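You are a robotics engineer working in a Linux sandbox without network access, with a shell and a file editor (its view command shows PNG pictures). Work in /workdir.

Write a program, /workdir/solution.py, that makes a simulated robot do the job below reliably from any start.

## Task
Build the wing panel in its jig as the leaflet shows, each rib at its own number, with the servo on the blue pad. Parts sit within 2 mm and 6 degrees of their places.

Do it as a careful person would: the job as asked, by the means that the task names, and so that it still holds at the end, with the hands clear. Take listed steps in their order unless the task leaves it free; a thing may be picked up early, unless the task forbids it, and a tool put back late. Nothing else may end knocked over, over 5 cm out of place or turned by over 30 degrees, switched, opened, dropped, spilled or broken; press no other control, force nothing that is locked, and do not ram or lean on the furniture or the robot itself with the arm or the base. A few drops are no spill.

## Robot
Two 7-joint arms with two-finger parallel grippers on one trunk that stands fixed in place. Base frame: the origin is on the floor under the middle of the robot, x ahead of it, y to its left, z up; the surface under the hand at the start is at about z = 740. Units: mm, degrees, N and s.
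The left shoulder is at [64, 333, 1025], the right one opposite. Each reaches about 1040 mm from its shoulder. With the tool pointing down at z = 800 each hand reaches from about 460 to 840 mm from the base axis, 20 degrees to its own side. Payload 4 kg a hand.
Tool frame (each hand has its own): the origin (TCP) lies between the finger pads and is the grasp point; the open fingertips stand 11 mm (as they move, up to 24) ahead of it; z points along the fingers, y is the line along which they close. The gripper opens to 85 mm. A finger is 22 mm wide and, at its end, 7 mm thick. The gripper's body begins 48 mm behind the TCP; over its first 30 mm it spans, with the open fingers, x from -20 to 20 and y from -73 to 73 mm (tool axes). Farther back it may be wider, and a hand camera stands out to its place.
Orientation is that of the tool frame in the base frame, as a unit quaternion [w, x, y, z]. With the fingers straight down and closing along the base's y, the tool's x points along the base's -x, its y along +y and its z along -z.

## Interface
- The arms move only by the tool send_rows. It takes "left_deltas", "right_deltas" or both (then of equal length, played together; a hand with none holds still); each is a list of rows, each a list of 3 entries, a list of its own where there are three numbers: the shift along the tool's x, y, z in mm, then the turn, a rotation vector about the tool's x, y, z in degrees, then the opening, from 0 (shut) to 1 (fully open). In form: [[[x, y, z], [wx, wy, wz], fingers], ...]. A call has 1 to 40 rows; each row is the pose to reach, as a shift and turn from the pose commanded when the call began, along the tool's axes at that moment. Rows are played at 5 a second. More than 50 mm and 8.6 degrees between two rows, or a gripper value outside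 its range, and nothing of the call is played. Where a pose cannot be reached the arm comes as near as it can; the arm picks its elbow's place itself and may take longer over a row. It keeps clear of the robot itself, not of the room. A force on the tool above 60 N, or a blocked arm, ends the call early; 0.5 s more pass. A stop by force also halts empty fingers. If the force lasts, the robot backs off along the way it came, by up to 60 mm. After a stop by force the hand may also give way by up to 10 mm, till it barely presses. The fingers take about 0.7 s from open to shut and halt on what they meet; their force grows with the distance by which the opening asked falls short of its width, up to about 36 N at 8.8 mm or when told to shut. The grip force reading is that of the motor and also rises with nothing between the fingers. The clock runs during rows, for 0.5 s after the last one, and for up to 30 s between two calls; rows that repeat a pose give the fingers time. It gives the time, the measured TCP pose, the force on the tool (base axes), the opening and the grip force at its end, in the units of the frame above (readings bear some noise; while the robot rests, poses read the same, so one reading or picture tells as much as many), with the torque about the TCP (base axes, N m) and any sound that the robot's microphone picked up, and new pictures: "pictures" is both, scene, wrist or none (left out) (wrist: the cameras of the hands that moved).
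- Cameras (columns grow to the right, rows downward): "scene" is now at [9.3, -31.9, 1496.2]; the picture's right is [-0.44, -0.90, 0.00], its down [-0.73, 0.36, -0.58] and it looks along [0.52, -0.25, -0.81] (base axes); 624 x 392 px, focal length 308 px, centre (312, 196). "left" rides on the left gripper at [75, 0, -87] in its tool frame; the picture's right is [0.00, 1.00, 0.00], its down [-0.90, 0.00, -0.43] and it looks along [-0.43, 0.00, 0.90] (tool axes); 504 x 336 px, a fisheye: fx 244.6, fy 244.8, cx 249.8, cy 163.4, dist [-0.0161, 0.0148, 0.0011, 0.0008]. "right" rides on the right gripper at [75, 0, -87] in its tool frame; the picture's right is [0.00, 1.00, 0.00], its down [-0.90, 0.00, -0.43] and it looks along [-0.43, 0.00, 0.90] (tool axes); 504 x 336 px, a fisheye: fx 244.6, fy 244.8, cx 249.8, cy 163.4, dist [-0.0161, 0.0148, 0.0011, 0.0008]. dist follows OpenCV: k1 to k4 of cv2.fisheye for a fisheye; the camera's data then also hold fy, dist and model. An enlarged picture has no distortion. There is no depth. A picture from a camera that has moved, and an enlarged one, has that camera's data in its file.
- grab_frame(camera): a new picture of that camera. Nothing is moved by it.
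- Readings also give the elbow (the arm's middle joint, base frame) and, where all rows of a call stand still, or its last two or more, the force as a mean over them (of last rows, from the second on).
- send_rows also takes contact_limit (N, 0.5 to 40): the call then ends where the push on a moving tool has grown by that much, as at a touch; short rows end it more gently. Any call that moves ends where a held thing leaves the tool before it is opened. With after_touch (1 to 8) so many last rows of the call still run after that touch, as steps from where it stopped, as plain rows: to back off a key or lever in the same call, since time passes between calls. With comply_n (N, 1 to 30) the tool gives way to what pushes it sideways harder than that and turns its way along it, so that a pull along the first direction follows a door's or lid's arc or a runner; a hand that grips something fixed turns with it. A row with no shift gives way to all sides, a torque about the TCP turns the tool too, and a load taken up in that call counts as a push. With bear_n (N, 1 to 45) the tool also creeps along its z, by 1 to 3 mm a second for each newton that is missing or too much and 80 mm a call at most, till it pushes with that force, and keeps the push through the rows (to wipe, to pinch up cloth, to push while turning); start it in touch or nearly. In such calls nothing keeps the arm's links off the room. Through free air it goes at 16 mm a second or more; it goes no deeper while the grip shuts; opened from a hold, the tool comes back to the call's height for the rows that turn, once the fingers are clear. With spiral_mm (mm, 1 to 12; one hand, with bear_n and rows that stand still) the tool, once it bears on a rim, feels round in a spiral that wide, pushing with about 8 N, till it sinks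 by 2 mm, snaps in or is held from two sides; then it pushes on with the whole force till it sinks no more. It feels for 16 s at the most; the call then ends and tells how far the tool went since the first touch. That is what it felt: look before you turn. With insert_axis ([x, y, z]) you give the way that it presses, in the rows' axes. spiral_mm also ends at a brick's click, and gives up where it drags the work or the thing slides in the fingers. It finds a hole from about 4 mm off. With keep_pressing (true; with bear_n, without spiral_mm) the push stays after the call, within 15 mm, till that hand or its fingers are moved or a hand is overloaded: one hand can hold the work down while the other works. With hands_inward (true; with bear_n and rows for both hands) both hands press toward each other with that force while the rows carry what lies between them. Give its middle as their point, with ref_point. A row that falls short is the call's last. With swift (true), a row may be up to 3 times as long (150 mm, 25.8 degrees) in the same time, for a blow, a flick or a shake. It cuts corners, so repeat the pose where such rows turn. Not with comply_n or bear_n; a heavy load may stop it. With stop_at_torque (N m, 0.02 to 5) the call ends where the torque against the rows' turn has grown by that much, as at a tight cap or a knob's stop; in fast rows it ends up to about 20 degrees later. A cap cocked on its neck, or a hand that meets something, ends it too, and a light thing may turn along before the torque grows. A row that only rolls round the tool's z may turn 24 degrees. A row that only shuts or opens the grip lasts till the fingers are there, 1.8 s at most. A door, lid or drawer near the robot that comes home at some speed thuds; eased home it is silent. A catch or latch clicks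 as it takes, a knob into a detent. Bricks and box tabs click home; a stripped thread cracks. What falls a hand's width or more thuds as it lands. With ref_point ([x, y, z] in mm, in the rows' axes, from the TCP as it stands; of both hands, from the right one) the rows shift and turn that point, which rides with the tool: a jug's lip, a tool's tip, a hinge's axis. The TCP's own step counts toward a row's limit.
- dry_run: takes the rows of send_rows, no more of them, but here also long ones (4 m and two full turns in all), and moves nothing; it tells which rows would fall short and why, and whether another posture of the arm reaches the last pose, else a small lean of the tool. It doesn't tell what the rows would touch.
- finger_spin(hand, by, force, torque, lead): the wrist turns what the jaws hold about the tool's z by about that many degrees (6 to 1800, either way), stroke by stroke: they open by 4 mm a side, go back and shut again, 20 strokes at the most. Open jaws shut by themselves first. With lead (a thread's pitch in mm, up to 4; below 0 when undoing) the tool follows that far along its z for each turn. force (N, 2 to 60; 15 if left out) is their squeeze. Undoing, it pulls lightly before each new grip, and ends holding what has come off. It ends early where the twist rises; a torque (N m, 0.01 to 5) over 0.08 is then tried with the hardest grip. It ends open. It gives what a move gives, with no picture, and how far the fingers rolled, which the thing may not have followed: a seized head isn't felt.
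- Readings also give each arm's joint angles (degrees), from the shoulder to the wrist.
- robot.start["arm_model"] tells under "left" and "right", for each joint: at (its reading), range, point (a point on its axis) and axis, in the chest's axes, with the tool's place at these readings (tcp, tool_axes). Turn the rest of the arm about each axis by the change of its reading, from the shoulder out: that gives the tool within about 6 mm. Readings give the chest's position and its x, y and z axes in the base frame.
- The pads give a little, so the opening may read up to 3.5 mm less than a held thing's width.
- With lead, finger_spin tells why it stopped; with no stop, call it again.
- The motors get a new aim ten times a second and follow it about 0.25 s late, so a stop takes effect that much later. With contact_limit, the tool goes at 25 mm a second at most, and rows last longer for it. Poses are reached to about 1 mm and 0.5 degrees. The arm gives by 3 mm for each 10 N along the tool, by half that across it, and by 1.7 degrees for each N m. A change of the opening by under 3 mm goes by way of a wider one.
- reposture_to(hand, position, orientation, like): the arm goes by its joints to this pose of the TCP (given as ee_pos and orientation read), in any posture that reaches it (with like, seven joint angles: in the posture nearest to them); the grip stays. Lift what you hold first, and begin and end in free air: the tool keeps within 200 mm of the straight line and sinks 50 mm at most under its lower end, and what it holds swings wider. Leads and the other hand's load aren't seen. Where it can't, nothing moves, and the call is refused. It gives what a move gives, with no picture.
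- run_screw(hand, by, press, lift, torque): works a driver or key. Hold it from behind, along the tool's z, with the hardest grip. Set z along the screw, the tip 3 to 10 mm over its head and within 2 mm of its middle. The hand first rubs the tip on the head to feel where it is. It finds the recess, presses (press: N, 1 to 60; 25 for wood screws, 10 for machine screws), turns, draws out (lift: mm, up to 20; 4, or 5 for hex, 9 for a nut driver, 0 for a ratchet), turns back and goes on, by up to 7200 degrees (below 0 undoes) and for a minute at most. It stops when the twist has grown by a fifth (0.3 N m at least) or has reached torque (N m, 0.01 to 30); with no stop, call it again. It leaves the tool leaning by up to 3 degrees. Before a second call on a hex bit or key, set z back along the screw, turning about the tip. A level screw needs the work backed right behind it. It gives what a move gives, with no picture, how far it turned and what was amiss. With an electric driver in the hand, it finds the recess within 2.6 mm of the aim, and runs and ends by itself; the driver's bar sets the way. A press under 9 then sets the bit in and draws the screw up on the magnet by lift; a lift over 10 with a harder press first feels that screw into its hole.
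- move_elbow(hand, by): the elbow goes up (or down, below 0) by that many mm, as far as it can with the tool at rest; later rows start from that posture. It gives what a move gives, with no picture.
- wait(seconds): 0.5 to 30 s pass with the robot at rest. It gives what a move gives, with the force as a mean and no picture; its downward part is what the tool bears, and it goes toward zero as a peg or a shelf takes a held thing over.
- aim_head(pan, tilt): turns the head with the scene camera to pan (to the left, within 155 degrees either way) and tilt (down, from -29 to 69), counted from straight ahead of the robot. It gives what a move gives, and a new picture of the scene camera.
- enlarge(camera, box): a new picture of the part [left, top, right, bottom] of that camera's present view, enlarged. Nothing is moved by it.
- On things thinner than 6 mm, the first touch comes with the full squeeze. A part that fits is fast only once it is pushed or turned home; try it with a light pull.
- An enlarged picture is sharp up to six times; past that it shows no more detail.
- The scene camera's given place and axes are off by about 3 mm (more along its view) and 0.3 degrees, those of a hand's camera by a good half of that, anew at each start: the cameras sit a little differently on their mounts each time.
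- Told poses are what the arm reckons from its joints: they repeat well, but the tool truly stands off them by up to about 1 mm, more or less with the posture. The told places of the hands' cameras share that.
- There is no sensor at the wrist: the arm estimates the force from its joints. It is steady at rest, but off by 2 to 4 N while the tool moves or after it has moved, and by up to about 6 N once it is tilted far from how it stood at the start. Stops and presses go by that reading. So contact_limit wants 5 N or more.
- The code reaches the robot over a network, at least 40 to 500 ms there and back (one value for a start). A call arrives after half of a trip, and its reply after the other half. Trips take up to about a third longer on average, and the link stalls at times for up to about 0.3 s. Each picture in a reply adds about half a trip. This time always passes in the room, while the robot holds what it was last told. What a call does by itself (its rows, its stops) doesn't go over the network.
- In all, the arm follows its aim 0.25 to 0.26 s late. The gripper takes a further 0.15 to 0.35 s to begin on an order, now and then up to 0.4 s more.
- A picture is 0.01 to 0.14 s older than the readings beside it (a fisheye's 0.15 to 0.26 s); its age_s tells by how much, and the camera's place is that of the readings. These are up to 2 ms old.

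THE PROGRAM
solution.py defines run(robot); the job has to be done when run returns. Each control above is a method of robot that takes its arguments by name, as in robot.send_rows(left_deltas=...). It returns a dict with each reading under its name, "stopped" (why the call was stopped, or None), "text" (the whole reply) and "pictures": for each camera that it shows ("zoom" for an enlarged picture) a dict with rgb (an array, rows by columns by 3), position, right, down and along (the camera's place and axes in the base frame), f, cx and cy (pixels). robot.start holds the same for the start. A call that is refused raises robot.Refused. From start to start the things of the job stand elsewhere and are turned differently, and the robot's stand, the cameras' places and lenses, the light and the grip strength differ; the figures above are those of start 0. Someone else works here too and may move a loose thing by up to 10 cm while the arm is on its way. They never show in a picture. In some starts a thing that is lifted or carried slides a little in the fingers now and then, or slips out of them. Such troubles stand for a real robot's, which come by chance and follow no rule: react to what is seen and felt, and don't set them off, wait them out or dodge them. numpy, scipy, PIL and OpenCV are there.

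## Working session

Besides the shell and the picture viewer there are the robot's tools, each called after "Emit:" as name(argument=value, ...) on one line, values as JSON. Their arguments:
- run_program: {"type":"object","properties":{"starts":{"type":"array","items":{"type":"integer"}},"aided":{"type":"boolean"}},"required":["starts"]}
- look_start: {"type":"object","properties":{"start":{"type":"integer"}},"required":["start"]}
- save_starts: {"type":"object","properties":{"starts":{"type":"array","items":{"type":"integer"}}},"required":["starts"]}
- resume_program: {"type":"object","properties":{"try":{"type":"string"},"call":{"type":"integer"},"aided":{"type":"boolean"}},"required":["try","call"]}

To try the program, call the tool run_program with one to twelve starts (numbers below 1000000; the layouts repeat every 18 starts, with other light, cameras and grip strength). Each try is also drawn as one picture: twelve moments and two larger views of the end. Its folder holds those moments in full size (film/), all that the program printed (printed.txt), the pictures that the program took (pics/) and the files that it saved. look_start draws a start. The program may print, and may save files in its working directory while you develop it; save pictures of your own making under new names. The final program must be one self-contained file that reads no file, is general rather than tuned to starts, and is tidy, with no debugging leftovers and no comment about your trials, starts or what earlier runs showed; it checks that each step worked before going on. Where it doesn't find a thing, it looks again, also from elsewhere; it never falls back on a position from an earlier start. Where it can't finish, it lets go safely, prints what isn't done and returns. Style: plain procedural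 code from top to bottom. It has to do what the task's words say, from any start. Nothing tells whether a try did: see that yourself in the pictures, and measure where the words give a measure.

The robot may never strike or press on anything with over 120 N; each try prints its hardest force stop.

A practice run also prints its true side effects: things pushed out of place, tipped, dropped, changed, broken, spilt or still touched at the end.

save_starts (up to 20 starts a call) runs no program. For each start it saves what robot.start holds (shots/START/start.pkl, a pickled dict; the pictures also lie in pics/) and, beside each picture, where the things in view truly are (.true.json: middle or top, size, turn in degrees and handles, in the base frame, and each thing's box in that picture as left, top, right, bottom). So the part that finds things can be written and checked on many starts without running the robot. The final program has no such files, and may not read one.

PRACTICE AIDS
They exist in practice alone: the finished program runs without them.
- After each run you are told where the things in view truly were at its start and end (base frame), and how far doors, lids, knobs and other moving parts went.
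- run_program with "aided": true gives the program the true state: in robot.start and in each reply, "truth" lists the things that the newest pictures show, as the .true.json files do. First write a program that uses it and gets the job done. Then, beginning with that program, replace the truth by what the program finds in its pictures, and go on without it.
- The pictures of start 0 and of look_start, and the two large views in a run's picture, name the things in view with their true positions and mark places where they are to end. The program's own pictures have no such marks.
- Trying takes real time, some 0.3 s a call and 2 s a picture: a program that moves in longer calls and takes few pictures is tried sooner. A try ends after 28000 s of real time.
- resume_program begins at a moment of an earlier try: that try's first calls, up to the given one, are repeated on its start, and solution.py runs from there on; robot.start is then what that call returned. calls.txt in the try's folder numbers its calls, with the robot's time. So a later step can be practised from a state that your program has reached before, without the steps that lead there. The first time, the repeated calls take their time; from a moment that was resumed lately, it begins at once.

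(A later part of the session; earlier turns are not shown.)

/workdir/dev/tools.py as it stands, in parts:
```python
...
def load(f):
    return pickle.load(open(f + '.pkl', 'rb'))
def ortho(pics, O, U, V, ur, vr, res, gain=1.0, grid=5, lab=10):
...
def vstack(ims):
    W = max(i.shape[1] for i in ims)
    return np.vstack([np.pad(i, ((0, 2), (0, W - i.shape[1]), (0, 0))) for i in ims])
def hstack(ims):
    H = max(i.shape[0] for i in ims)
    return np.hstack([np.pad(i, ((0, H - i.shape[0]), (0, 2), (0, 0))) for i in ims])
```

View /workdir/v/a.png

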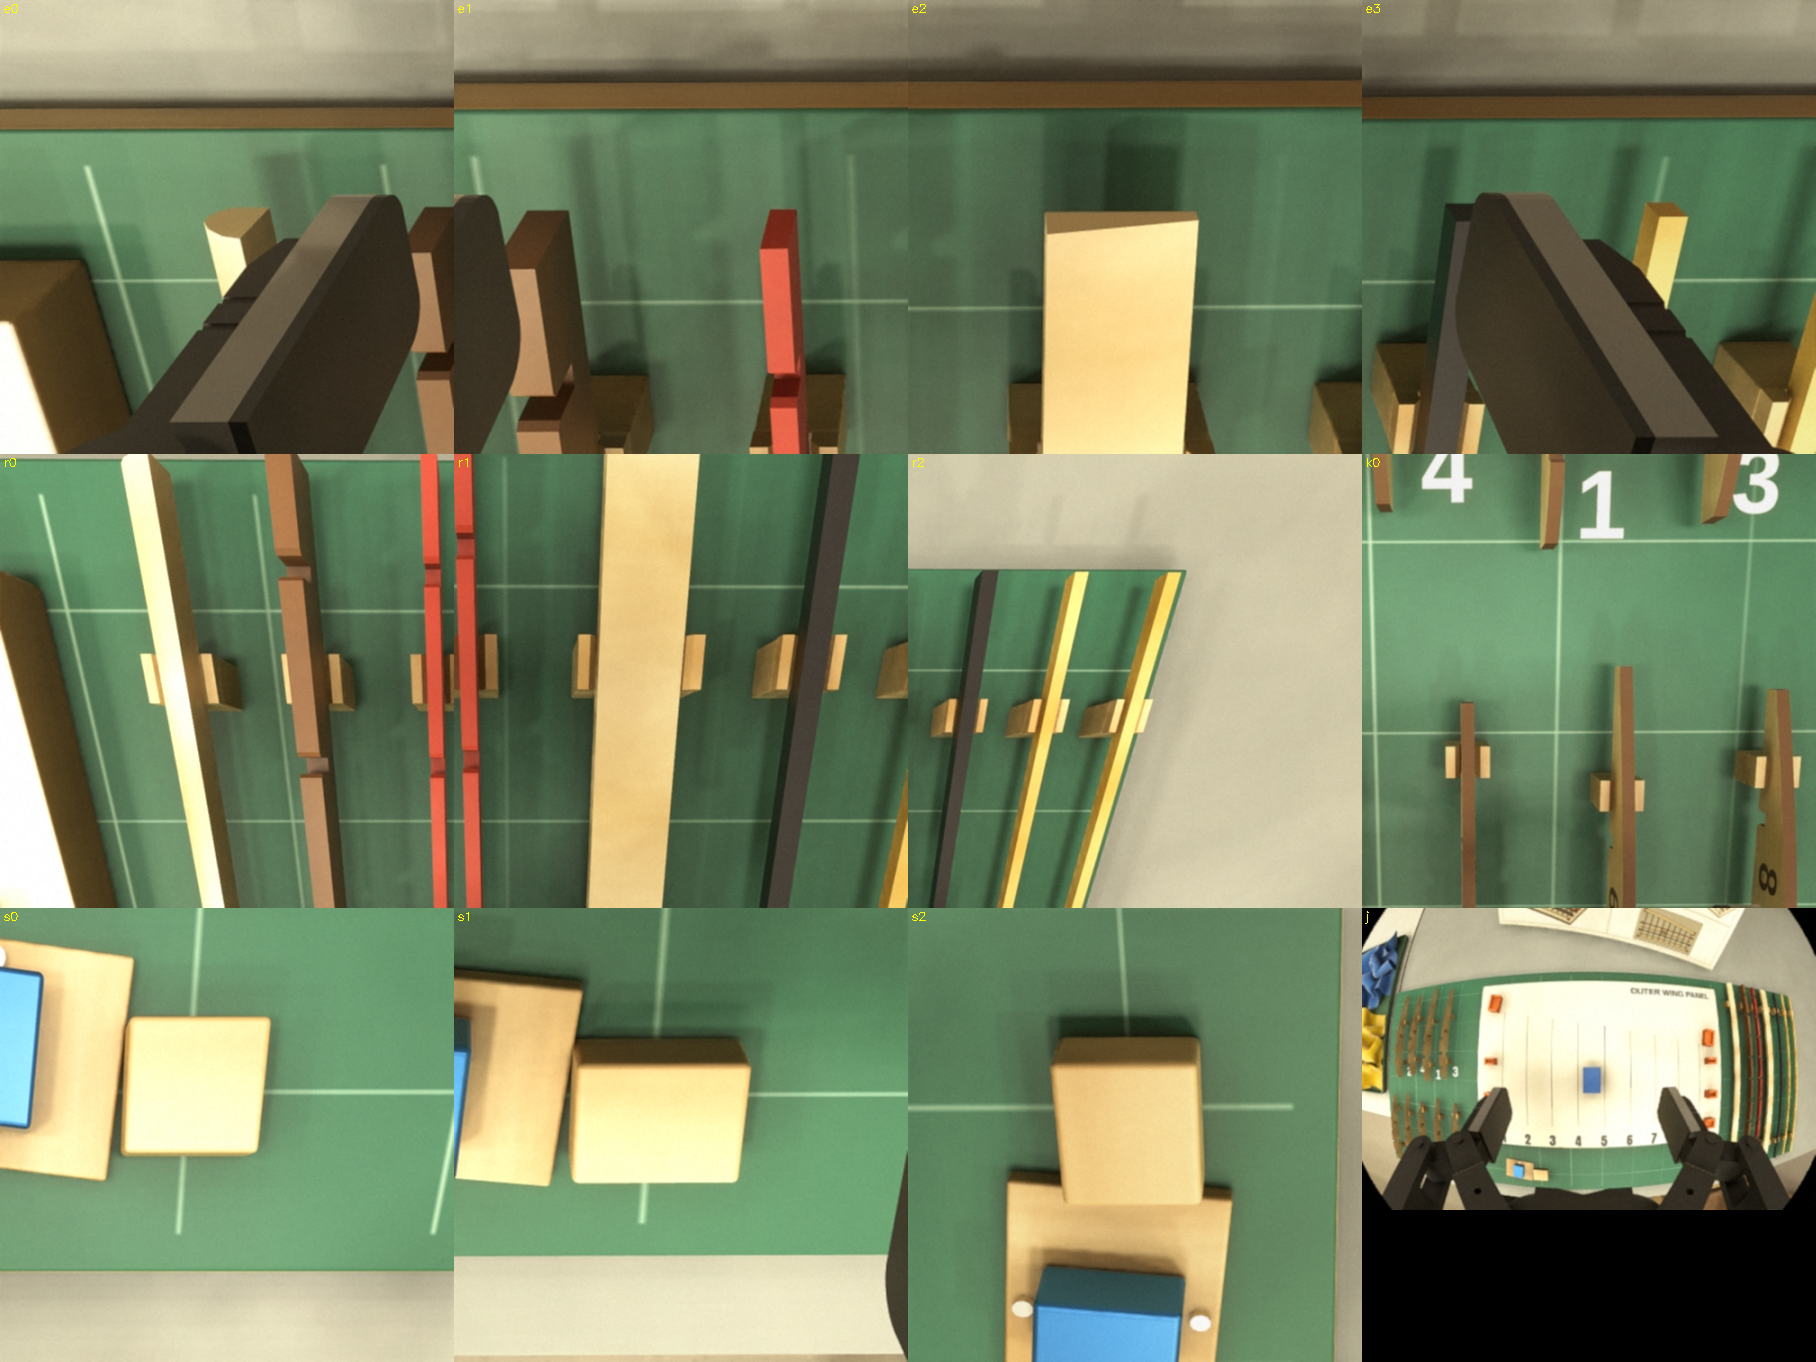

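View /workdir/v/b.png

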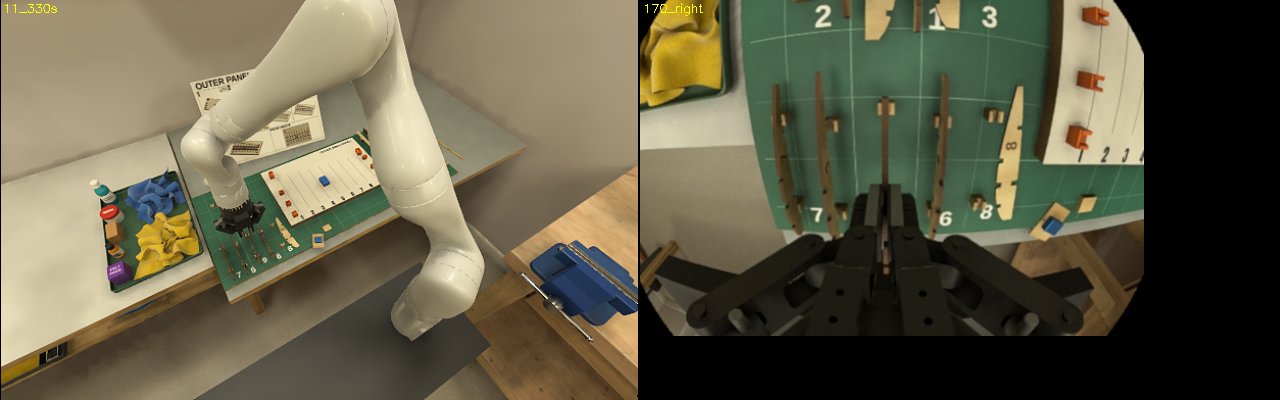

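```bash
cd /workdir; cat > /tmp/a.py <<'E'
import sys; sys.path.insert(0,'/workdir/dev')
from tools import *
R='runs/008_start3/'
a=[ortho([load(R+'e0')],[712,-612,761],[0,-1,0],[0,0,1],(-12,12),(-6,14),16,1,2,4),ortho([load(R+'e2')],[712,-708,761],[0,-1,0],[0,0,1],(-14,14),(-6,14),16,1,2,4),
 ortho([load(R+'r1')],[0,-708,764],[0,-1,0],[1,0,0],(-45,50),(660,690),8,1,2,10)]
b=[ortho([load(R+'k0')],[0,-55,762],[0,-1,0],[1,0,0],(-10,50),(465,505),8,1,2,10)]
R='runs/003_start0/'
b+=[ortho([load(R+'jig6')],[0,0,z],[0,-1,0],[1,0,0],(105,195),(360,420),7,1.3,5,10) for z in (751,)]
b+=[ortho([load(R+'jig6')],[0,0,z],[0,-1,0],[1,0,0],(115,165),(360,420),7,1.3,5,10) for z in (761,)]
R='runs/004_start0/'
c=[ortho([load(R+'a3')],[0,0,z],[0,-1,0],[1,0,0],(105,195),(360,420),7,1.3,5,10) for z in (751,761)]
cv2.imwrite('v/a.png',vstack([hstack(a),hstack(b),hstack(c)]))
ims=[]
for s in (0,3,11,15,17,12):
    d=pickle.load(open(f'shots/{s}/start.pkl','rb')); T=json.load(open(f'shots/{s}/pics/000_scene.true.json'))['things']
    rib=[t for t in T if t['name']=='wing rib' and t['size'][1]==122][0]; J=np.array([rib['centre'][0]+82,rib['centre'][1]-325,742.])
    ims.append(ortho([d['pictures']['scene']],J,[0,-1,0],[1,0,0],(-700,800),(-260,560),.55,1.1,100,100))
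cv2.imwrite('v/b.png',vstack([hstack(ims[i:i+2]) for i in (0,2,4)]))
E
python3 /tmp/a.py
```

```text
(no output)
```

View /workdir/v/a.png

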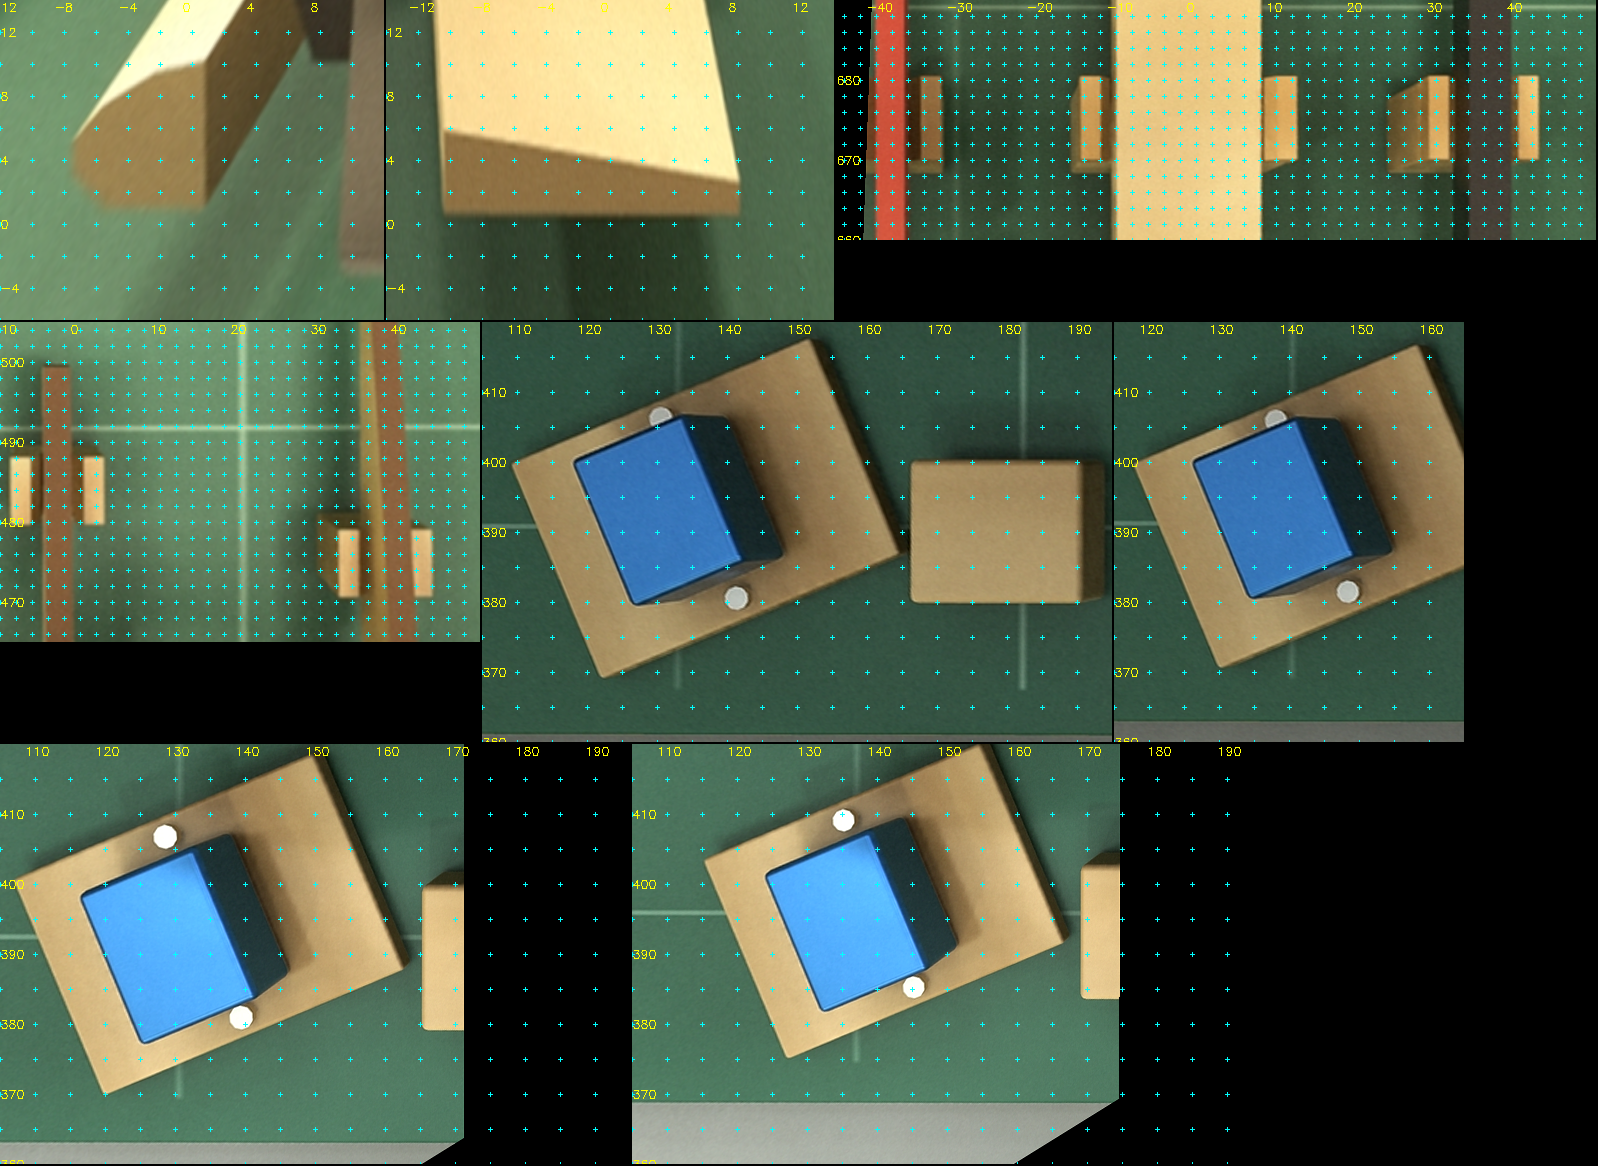

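View /workdir/v/b.png

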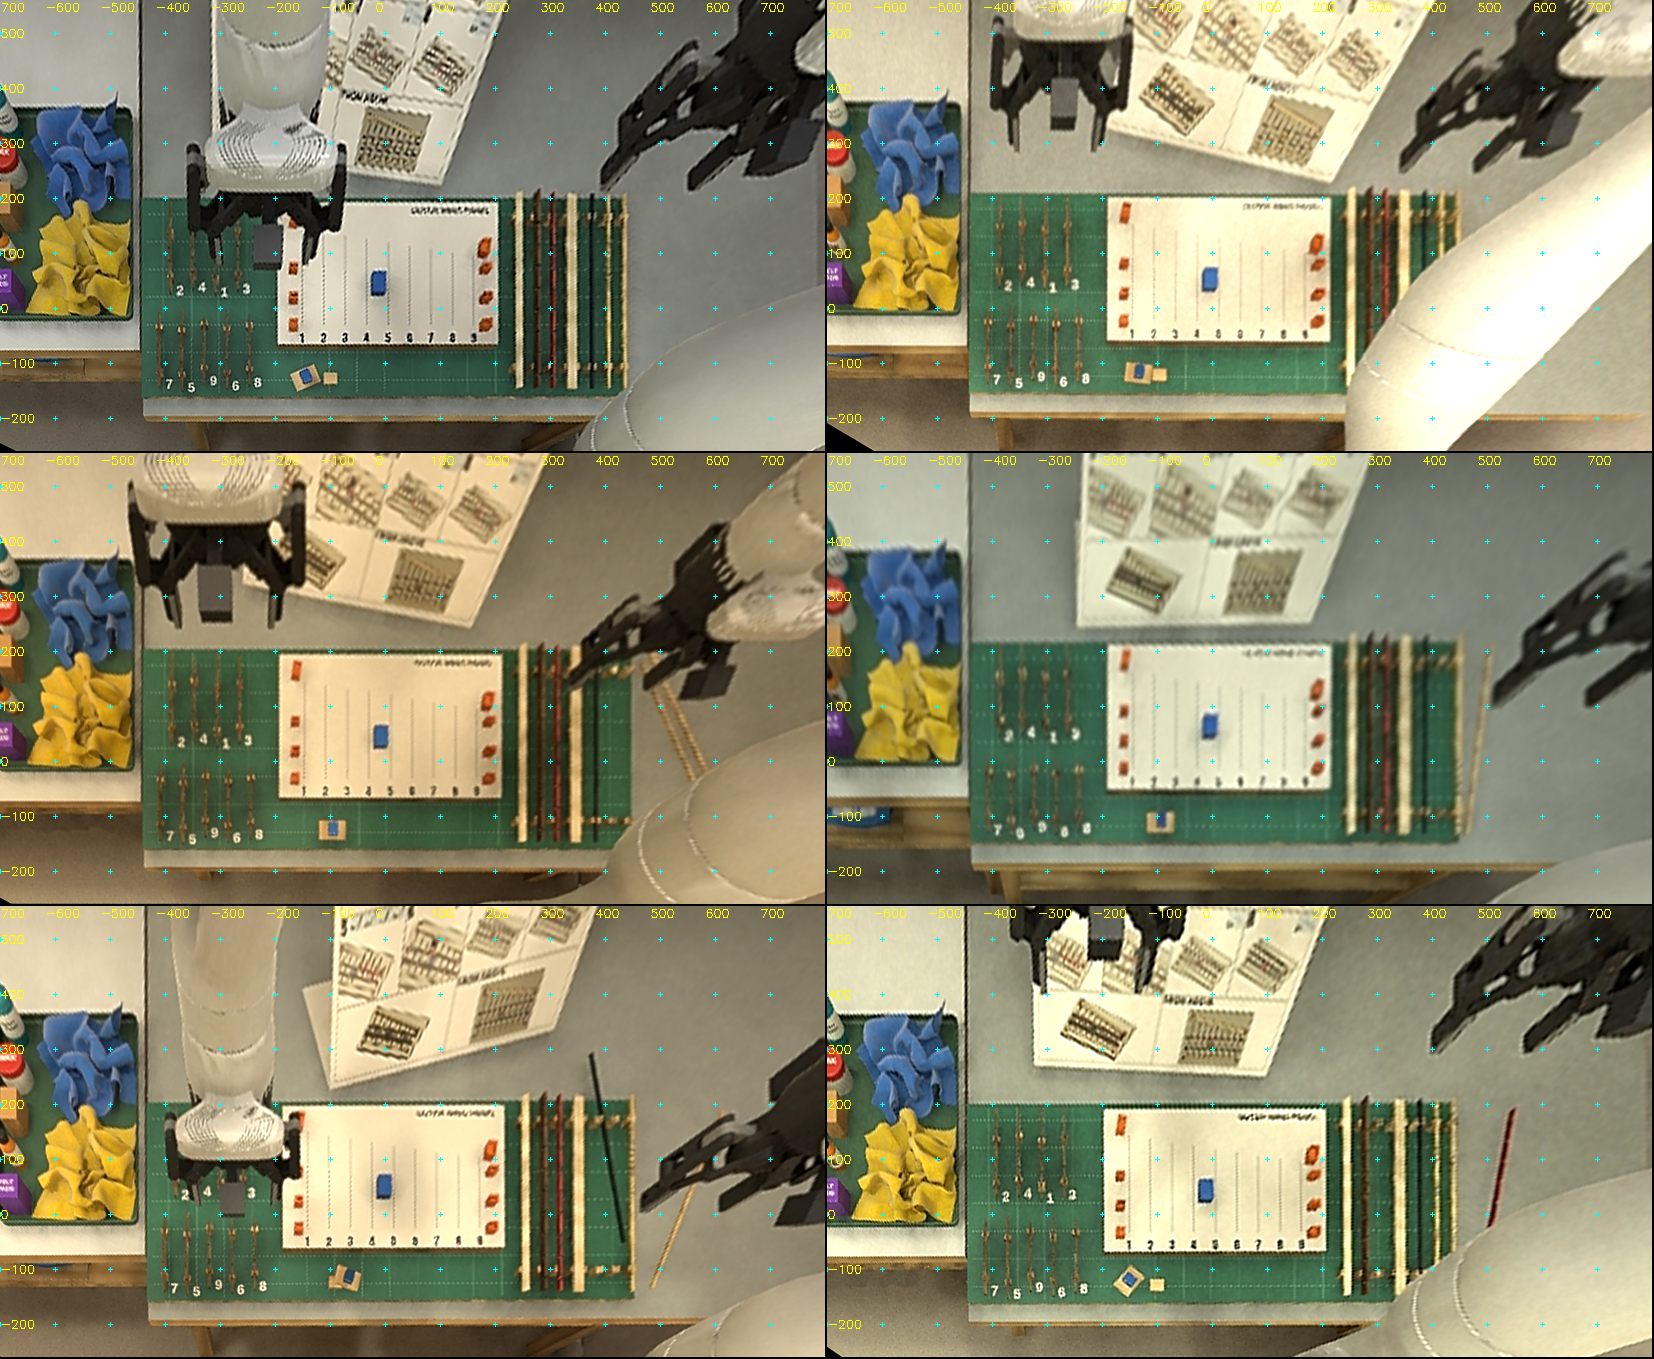

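```bash
cd /workdir; ls; ls dev runs shots | head -100; cat dev/lib0.py; cat dev/tools.py; cat dev/mont.py
```

```text
dev
pics
runs
shots
solution.py
start0
v
dev:
ba.pkl
ba.py
lib0.py
mont.py
tools.py

runs:
002_start0
003_start0
004_start0
005_start0
006_start0
007_start0
007_start10
007_start13
007_start15
007_start2
007_start3
008_start3

shots:
0
1
10
11
12
13
14
15
16
17
2
3
4
5
6
7
8
9
import numpy as np, cv2, pickle
from scipy.spatial.transform import Rotation as Rot

S = {}
def quat_R(q):
    return Rot.from_quat([q[1], q[2], q[3], q[0]]).as_matrix()
def R_quat(R):
    q = Rot.from_matrix(R).as_quat(); return [float(q[3]), float(q[0]), float(q[1]), float(q[2])]
def rz(a): return Rot.from_euler('z', a, degrees=True).as_matrix()
def ry(a): return Rot.from_euler('y', a, degrees=True).as_matrix()
def rx(a): return Rot.from_euler('x', a, degrees=True).as_matrix()
DOWN = np.diag([-1.0, 1.0, -1.0])
def init(robot):
    S['robot'] = robot; S['last'] = robot.start; S['n'] = 0
    for h in ('left', 'right'):
        S[h] = dict(p=np.array(robot.start[h + '_ee_pos'], float), R=quat_R(robot.start[h + '_orientation']), g=1.0)
def rows_to(h, p, R, g, step=40, turn=8, hold=0):
    c = S[h]
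    d = c['R'].T @ (np.array(p, float) - c['p']); w = Rot.from_matrix(c['R'].T @ R).as_rotvec(degrees=True)
    n = int(max(1, np.ceil(np.linalg.norm(d) / step), np.ceil(np.linalg.norm(w) / turn)))
    rows = [[(d * (i + 1) / n).tolist(), (w * (i + 1) / n).tolist(), g] for i in range(n)]
    return rows + [rows[-1]] * hold
def move(h, p, R=None, g=None, step=40, turn=8, hold=1, **kw):
    c = S[h]; R = c['R'] if R is None else R; g = c['g'] if g is None else g
    rows = rows_to(h, p, R, g, step, turn, hold)
    if len(rows) > 40:
        w = Rot.from_matrix(c['R'].T @ R).as_rotvec()
        move(h, (c['p'] + np.array(p)) / 2, c['R'] @ Rot.from_rotvec(w / 2).as_matrix(), g, step, turn, 0)
        return move(h, p, R, g, step, turn, hold, **kw)
    r = S['robot'].send_rows(**{h + '_deltas': rows}, **kw)
    c['p'] = np.array(p, float); c['R'] = R; c['g'] = g
    if r['stopped']:
        c['p'] = np.array(r[h + '_ee_pos'], float); c['R'] = quat_R(r[h + '_orientation'])
    S['last'] = r
    print(h, np.round(p, 1), '->', r[h + '_ee_pos'], r[h + '_orientation'], r[h + '_force'], r[h + '_finger_gap'], r['stopped'], r[h + '_joint angles'], 't', r['time_s'])
    return r

def project(cam, P):
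    P = np.atleast_2d(np.array(P, float)) - cam['position']
    x, y, z = P @ cam['right'], P @ cam['down'], P @ cam['along']
    if cam.get('model') == 'fisheye':
        r = np.hypot(x, y) + 1e-9; t = np.arctan2(r, z); k = cam['dist']
        td = t * (1 + k[0] * t**2 + k[1] * t**4 + k[2] * t**6 + k[3] * t**8)
        return np.c_[cam['cx'] + cam['f'] * td * x / r, cam['cy'] + cam['fy'] * td * y / r]
    return np.c_[cam['cx'] + cam['f'] * x / z, cam['cy'] + cam['f'] * y / z]
def zoom(h, cam, P, half):
    u, v = project(cam, P)[0]
    H, W = cam['rgb'].shape[:2]
    box = [int(max(0, u - half)), int(max(0, v - half)), int(min(W, u + half)), int(min(H, v + half))]
    r = S['robot'].enlarge(camera=h, box=box)
    return r['pictures']['zoom']
def save(name, pic):
    pickle.dump(pic, open(name + '.pkl', 'wb'))
    cv2.imwrite(name + '.png', pic['rgb'][:, :, ::-1])
CAM = np.array([75, 0, -87.0])
def cam_to(h, C, R, **kw):
    return move(h, np.array(C, float) - R @ CAM, R, pictures='wrist', **kw)['pictures'][h]
def pose(yaw, pitch=0, roll=0):
    return rz(yaw) @ ry(pitch) @ rx(roll) @ DOWN
import sys, pickle, json, numpy as np, cv2
sys.path.insert(0, '/workdir/dev')
from lib0 import project
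def load(f):
    return pickle.load(open(f + '.pkl', 'rb'))
def ortho(pics, O, U, V, ur, vr, res, gain=1.0, grid=5, lab=10):
    us = np.arange(ur[0], ur[1], 1 / res); vs = np.arange(vr[1], vr[0], -1 / res)
    P = np.array(O, float) + us[None, :, None] * np.array(U, float) + vs[:, None, None] * np.array(V, float)
    out = np.zeros((len(vs), len(us), 3), np.uint8); best = np.zeros(out.shape[:2])
    for p in pics:
        uv = project(p, P.reshape(-1, 3)).reshape(len(vs), len(us), 2).astype(np.float32) - 0.5
        H, W = p['rgb'].shape[:2]
        w = np.minimum(np.minimum(uv[..., 0], W - uv[..., 0]), np.minimum(uv[..., 1], H - uv[..., 1]))
        im = cv2.remap(p['rgb'], uv[..., 0], uv[..., 1], cv2.INTER_CUBIC)
        m = w > best; out[m] = im[m]; best[m] = w[m]
    out = np.clip(out[:, :, ::-1] * float(gain), 0, 255).astype(np.uint8).copy()
    if grid:
        for u in np.arange(np.ceil(ur[0] / grid) * grid, ur[1], grid):
            for v in np.arange(np.ceil(vr[0] / grid) * grid, vr[1], grid):
                x, y = int(round((u - ur[0]) * res)), int(round((vr[1] - v) * res))
                cv2.drawMarker(out, (x, y), (255, 255, 0), cv2.MARKER_CROSS, 5, 1)
        for u in np.arange(np.ceil(ur[0] / lab) * lab, ur[1], lab):
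            cv2.putText(out, '%d' % u, (int((u - ur[0]) * res) - 10, 11), 0, 0.4, (0, 255, 255), 1)
        for v in np.arange(np.ceil(vr[0] / lab) * lab, vr[1], lab):
            cv2.putText(out, '%d' % v, (0, int((vr[1] - v) * res) + 4), 0, 0.4, (0, 255, 255), 1)
    return out
def vstack(ims):
    W = max(i.shape[1] for i in ims)
    return np.vstack([np.pad(i, ((0, 2), (0, W - i.shape[1]), (0, 0))) for i in ims])
def hstack(ims):
    H = max(i.shape[0] for i in ims)
    return np.hstack([np.pad(i, ((0, H - i.shape[0]), (0, 2), (0, 0))) for i in ims])
import sys, cv2, numpy as np
# usage: mont.py out cols [r180] files...
out, cols = sys.argv[1], int(sys.argv[2]); fs = sys.argv[3:]
rot = False; sc = 1.0
while fs[0].startswith('@'):
    if fs[0] == '@r': rot = True
    else: sc = float(fs[0][1:])
    fs = fs[1:]
ims = [cv2.imread(f) for f in fs]
if rot: ims = [i[::-1, ::-1].copy() for i in ims]
if sc != 1: ims = [cv2.resize(i, None, fx=sc, fy=sc, interpolation=cv2.INTER_AREA if sc < 1 else cv2.INTER_CUBIC) for i in ims]
H = max(i.shape[0] for i in ims); W = max(i.shape[1] for i in ims)
M = np.zeros((H * ((len(ims) + cols - 1) // cols), W * cols, 3), np.uint8)
for k, i in enumerate(ims):
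    cv2.putText(i, fs[k].split('/')[-1][:-4], (3, 12), 0, 0.4, (0, 255, 255), 1)
    M[k // cols * H:k // cols * H + i.shape[0], k % cols * W:k % cols * W + i.shape[1]] = i
cv2.imwrite(out, M)
```

```bash
cd /workdir; cat dev/ba.py; ls shots/0 shots/0/pics; cat shots/0/pics/000_scene.true.json | head -80
```

```text
import sys; sys.path.insert(0,'/workdir/dev')
from tools import *
from scipy.optimize import least_squares
from scipy.spatial.transform import Rotation as Rot
from scipy.ndimage import map_coordinates, gaussian_filter1d
import glob, os
R='runs/005_start0/'
groups=[[R+f'topz{k}'] for k in range(6)]+[[R+f'all{k}z{j}' for j in range(4)] for k in range(3)]+[[R+f'ob0z{j}' for j in range(3)],[R+f'ob1z{j}' for j in range(2)]]
groups+=[[f'runs/003_start0/jig{i}' for i in range(7)],['runs/004_start0/b3'],['runs/004_start0/c0']]
fish=[R+f'top{k}' for k in range(6)]+[R+f'all{k}' for k in range(3)]+[R+'ob0',R+'ob1','runs/003_start0/jig','runs/004_start0/b','runs/004_start0/c']
USEF=len(sys.argv)>1
views=[]
for g,fs in enumerate(groups):
    for f in fs+([fish[g]] if USEF else []):
        p=load(f); p['g']=g; p['name']=f; p['img']=p['rgb'].astype(np.float32); views.append(p)
names=['x0','y0','z0','yaw','xf','xr','yl','yr','ls','le','fu','fv']
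x=np.r_[520,-280,767,0,-74,174,194,-194,-42,128,0,0, np.zeros(6), np.zeros(6*len(groups))]
x00=x.copy()
def cam(v,x):
    A=np.c_[v['right'],v['down'],v['along']]
    m=x[12:18]; k=x[18+6*v['g']:24+6*v['g']]
    A2=Rot.from_rotvec(np.radians(k[3:])).as_matrix()@A@Rot.from_rotvec(np.radians(m[3:])).as_matrix()
    c=dict(v); c['position']=v['position']+A@m[:3]+k[:3]; c['right'],c['down'],c['along']=A2.T
    if v.get('model')=='fisheye': c['cx']=v['cx']+x[10]; c['cy']=v['cy']+x[11]
    return c
def model(x):
    xf,xr,yl,yr,ls,le=x[4:10]; xf=-74.5; P=[];N=[];T=[];K=[]
    for k in range(9):
        for u in np.arange(-38,124-6*k,4.0):
            P.append([u,152-38*k,0]);N.append([0,1,0]);T.append([1,0,0]);K.append(0)
        P.append([ls,152-38*k,0]);N.append([1,0,0]);T.append([0,.3,0]);K.append(2)
        P.append([le-6*k,152-38*k,0]);N.append([-1,0,0]);T.append([0,.3,0]);K.append(2)
    for u in np.arange(-190,191,4.0):
        P+=[[xf,u,0],[xr,u,0]];N+=[[-1,0,0],[1,0,0]];T+=[[0,1,0]]*2;K+=[1,1]
    for u in np.arange(-70,171,4.0):
        P+=[[u,yl,0],[u,yr,0]];N+=[[0,1,0],[0,-1,0]];T+=[[1,0,0]]*2;K+=[1,1]
    Rz=Rot.from_euler('z',x[3],degrees=True).as_matrix()
    return np.array(P)@Rz.T+x[:3],np.array(N)@Rz.T,np.array(T)@Rz.T,np.array(K)
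def measure(v,x,reach):
    c=cam(v,x);P,N,T,K=model(x);H,W=v['rgb'].shape[:2]
    uv=project(c,P); ok=(uv[:,0]>8)&(uv[:,0]<W-8)&(uv[:,1]>8)&(uv[:,1]<H-8)&((P-c['position'])@c['along']>20)
    out=[]
    for i in np.nonzero(ok)[0]:
        t=project(c,P[i]+T[i])[0]-uv[i]; nn=project(c,P[i]+N[i])[0]-uv[i]
        n=np.array([-t[1],t[0]])/np.linalg.norm(t); sc=n@nn
        if sc<0: n,sc=-n,-sc
        r=int(max(5,reach*sc)); s=np.arange(-r,r+.1,.5)
        q=uv[i]+s[:,None,None]*n+np.linspace(-.8,.8,5)[None,:,None]*t
        if q.min()<1 or q[...,0].max()>W-1 or q[...,1].max()>H-1: continue
        col=np.stack([map_coordinates(v['img'][...,ch],[q[...,1]-.5,q[...,0]-.5],order=1).mean(1) for ch in range(3)],1)
        L=col[:,2]
        if K[i]==0:
            g=-gaussian_filter1d(L,max(1.5,.5*sc),mode='nearest'); j=g.argmax()
            if min(L[0],L[-1])<75 or min(L[0],L[-1])+g[j]<12 or abs(L[0]-L[-1])>15: continue
        else:
            g=-gaussian_filter1d(L,2,order=1,mode='nearest'); j=g.argmax()
            if L[0]<75 or g[j]<2 or L[-1]>L[0]*.75 or col[0,0]>1.35*col[0,2]: continue
            if K[i]==1 and (col[-1].max()<35 or col[-1,0]>2.6*col[-1,2]): continue
        if j<2 or j>len(s)-3: continue
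        d=s[j]+.5*.5*(g[j-1]-g[j+1])/(g[j-1]-2*g[j]+g[j+1])
        out.append((i,*(uv[i]+d*n),*n))
    return np.array(out).reshape(-1,5)
for reach in (4,2.5,1.5,1.2):
    M=[measure(v,x,reach) for v in views]
    def res(x,split=False):
        P=model(x)[0]; r=[]
        for v,m in zip(views,M):
            r.append(((project(cam(v,x),P[m[:,0].astype(int)])-m[:,1:3])*m[:,3:5]).sum(1) if len(m) else np.zeros(0))
        if split: return r
        k=x[18:].reshape(-1,6)
        return np.r_[np.concatenate(r),(x[:10]-x00[:10])*.05,x[10:12]*.01,x[12:15]/4,x[15:18]/.4,(k[:,:3]/.8).ravel(),(k[:,3:]/.12).ravel()]
    x=least_squares(res,x,loss='soft_l1',f_scale=.4,x_scale='jac',max_nfev=60).x
    r=np.concatenate(res(x,True)); print(len(r),np.median(abs(r)),dict(zip(names,np.round(x[:12],2).tolist())),np.round(x[12:18],2))
print(np.round(x[18:].reshape(-1,6),2))
print([(v['name'][-7:],len(r),round(float(np.median(abs(r))),2)) for v,r in zip(views,res(x,True)) if len(r)])
pickle.dump((x,[cam(v,x) for v in views]),open('dev/ba.pkl','wb'))
shots/0:
pics
start.pkl

shots/0/pics:
000_left.json
000_left.png
000_left.true.json
000_right.json
000_right.png
000_right.true.json
000_scene.json
000_scene.png
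000_scene.true.json
{"time_s": 0.0, "things": [{"name": "leading edge strip", "centre": [540.0, -512.0, 765.0], "size": [344.0, 8.0, 9.0], "yaw": -180.0, "tilt": 0, "foot_top_z": [761.0, 770.0], "box": [345, 122, 406, 196]}, {"name": "dark comb spar", "centre": [540.0, -543.0, 767.0], "size": [344.0, 5.0, 13.0], "yaw": 180.0, "tilt": 0, "foot_top_z": [761.0, 774.0], "box": [353, 119, 415, 192]}, {"name": "red comb spar", "centre": [540.0, -572.0, 765.0], "size": [344.0, 3.0, 9.0], "yaw": 180.0, "tilt": 0, "foot_top_z": [761.0, 770.0], "box": [361, 118, 422, 189]}, {"name": "trailing edge strip", "centre": [540.0, -608.0, 763.0], "size": [344.0, 18.0, 5.0], "yaw": -180.0, "tilt": 0, "foot_top_z": [761.0, 766.0], "box": [367, 116, 433, 185]}, {"name": "carbon spar", "centre": [540.0, -644.0, 763.0], "size": [344.0, 5.0, 5.0], "yaw": 180.0, "tilt": 0, "foot_top_z": [761.0, 766.0], "box": [377, 113, 441, 180]}, {"name": "spruce stringer", "centre": [540.0, -673.0, 763.0], "size": [344.0, 4.0, 4.0], "yaw": 180.0, "tilt": 0, "foot_top_z": [761.0, 765.0], "box": [384, 111, 448, 177]}, {"name": "spruce stringer", "centre": [540.0, -702.0, 763.0], "size": [344.0, 4.0, 4.0], "yaw": 180.0, "tilt": 0, "foot_top_z": [761.0, 765.0], "box": [391, 108, 455, 174]}, {"name": "wing rib", "centre": [622.0, 25.0, 767.0], "size": [3.0, 170.0, 21.0], "yaw": -90.0, "tilt": 0, "foot_top_z": [757.0, 778.0], "box": [204, 203, 211, 221]}, {"name": "wing rib", "centre": [622.0, 105.0, 767.0], "size": [3.0, 164.0, 21.0], "yaw": -90.0, "tilt": 0, "foot_top_z": [757.0, 778.0], "box": [169, 187, 182, 231]}, {"name": "wing rib", "centre": [622.0, -15.0, 767.0], "size": [3.0, 158.0, 21.0], "yaw": -90.0, "tilt": 0, "foot_top_z": [757.0, 778.0], "box": [211, 182, 225, 214]}, {"name": "wing rib", "centre": [622.0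, 65.0, 767.0], "size": [3.0, 152.0, 21.0], "yaw": -90.0, "tilt": 0, "foot_top_z": [757.0, 778.0], "box": [186, 196, 196, 224]}, {"name": "wing rib", "centre": [438.0, 85.0, 767.0], "size": [3.0, 146.0, 21.0], "yaw": -90.0, "tilt": 0, "foot_top_z": [757.0, 778.0], "box": [191, 235, 206, 284]}, {"name": "wing rib", "centre": [438.0, 5.0, 767.0], "size": [3.0, 140.0, 21.0], "yaw": -90.0, "tilt": 0, "foot_top_z": [757.0, 778.0], "box": [220, 225, 237, 269]}, {"name": "wing rib", "centre": [438.0, 125.0, 767.0], "size": [3.0, 134.0, 21.0], "yaw": -90.0, "tilt": 0, "foot_top_z": [757.0, 778.0], "box": [176, 243, 189, 289]}, {"name": "wing rib", "centre": [438.0, -35.0, 767.0], "size": [3.0, 128.0, 21.0], "yaw": -90.0, "tilt": 0, "foot_top_z": [757.0, 778.0], "box": [234, 221, 251, 261]}, {"name": "wing rib", "centre": [438.0, 45.0, 767.0], "size": [3.0, 122.0, 21.0], "yaw": -90.0, "tilt": 0, "foot_top_z": [757.0, 778.0], "box": [206, 233, 221, 273]}]}
```

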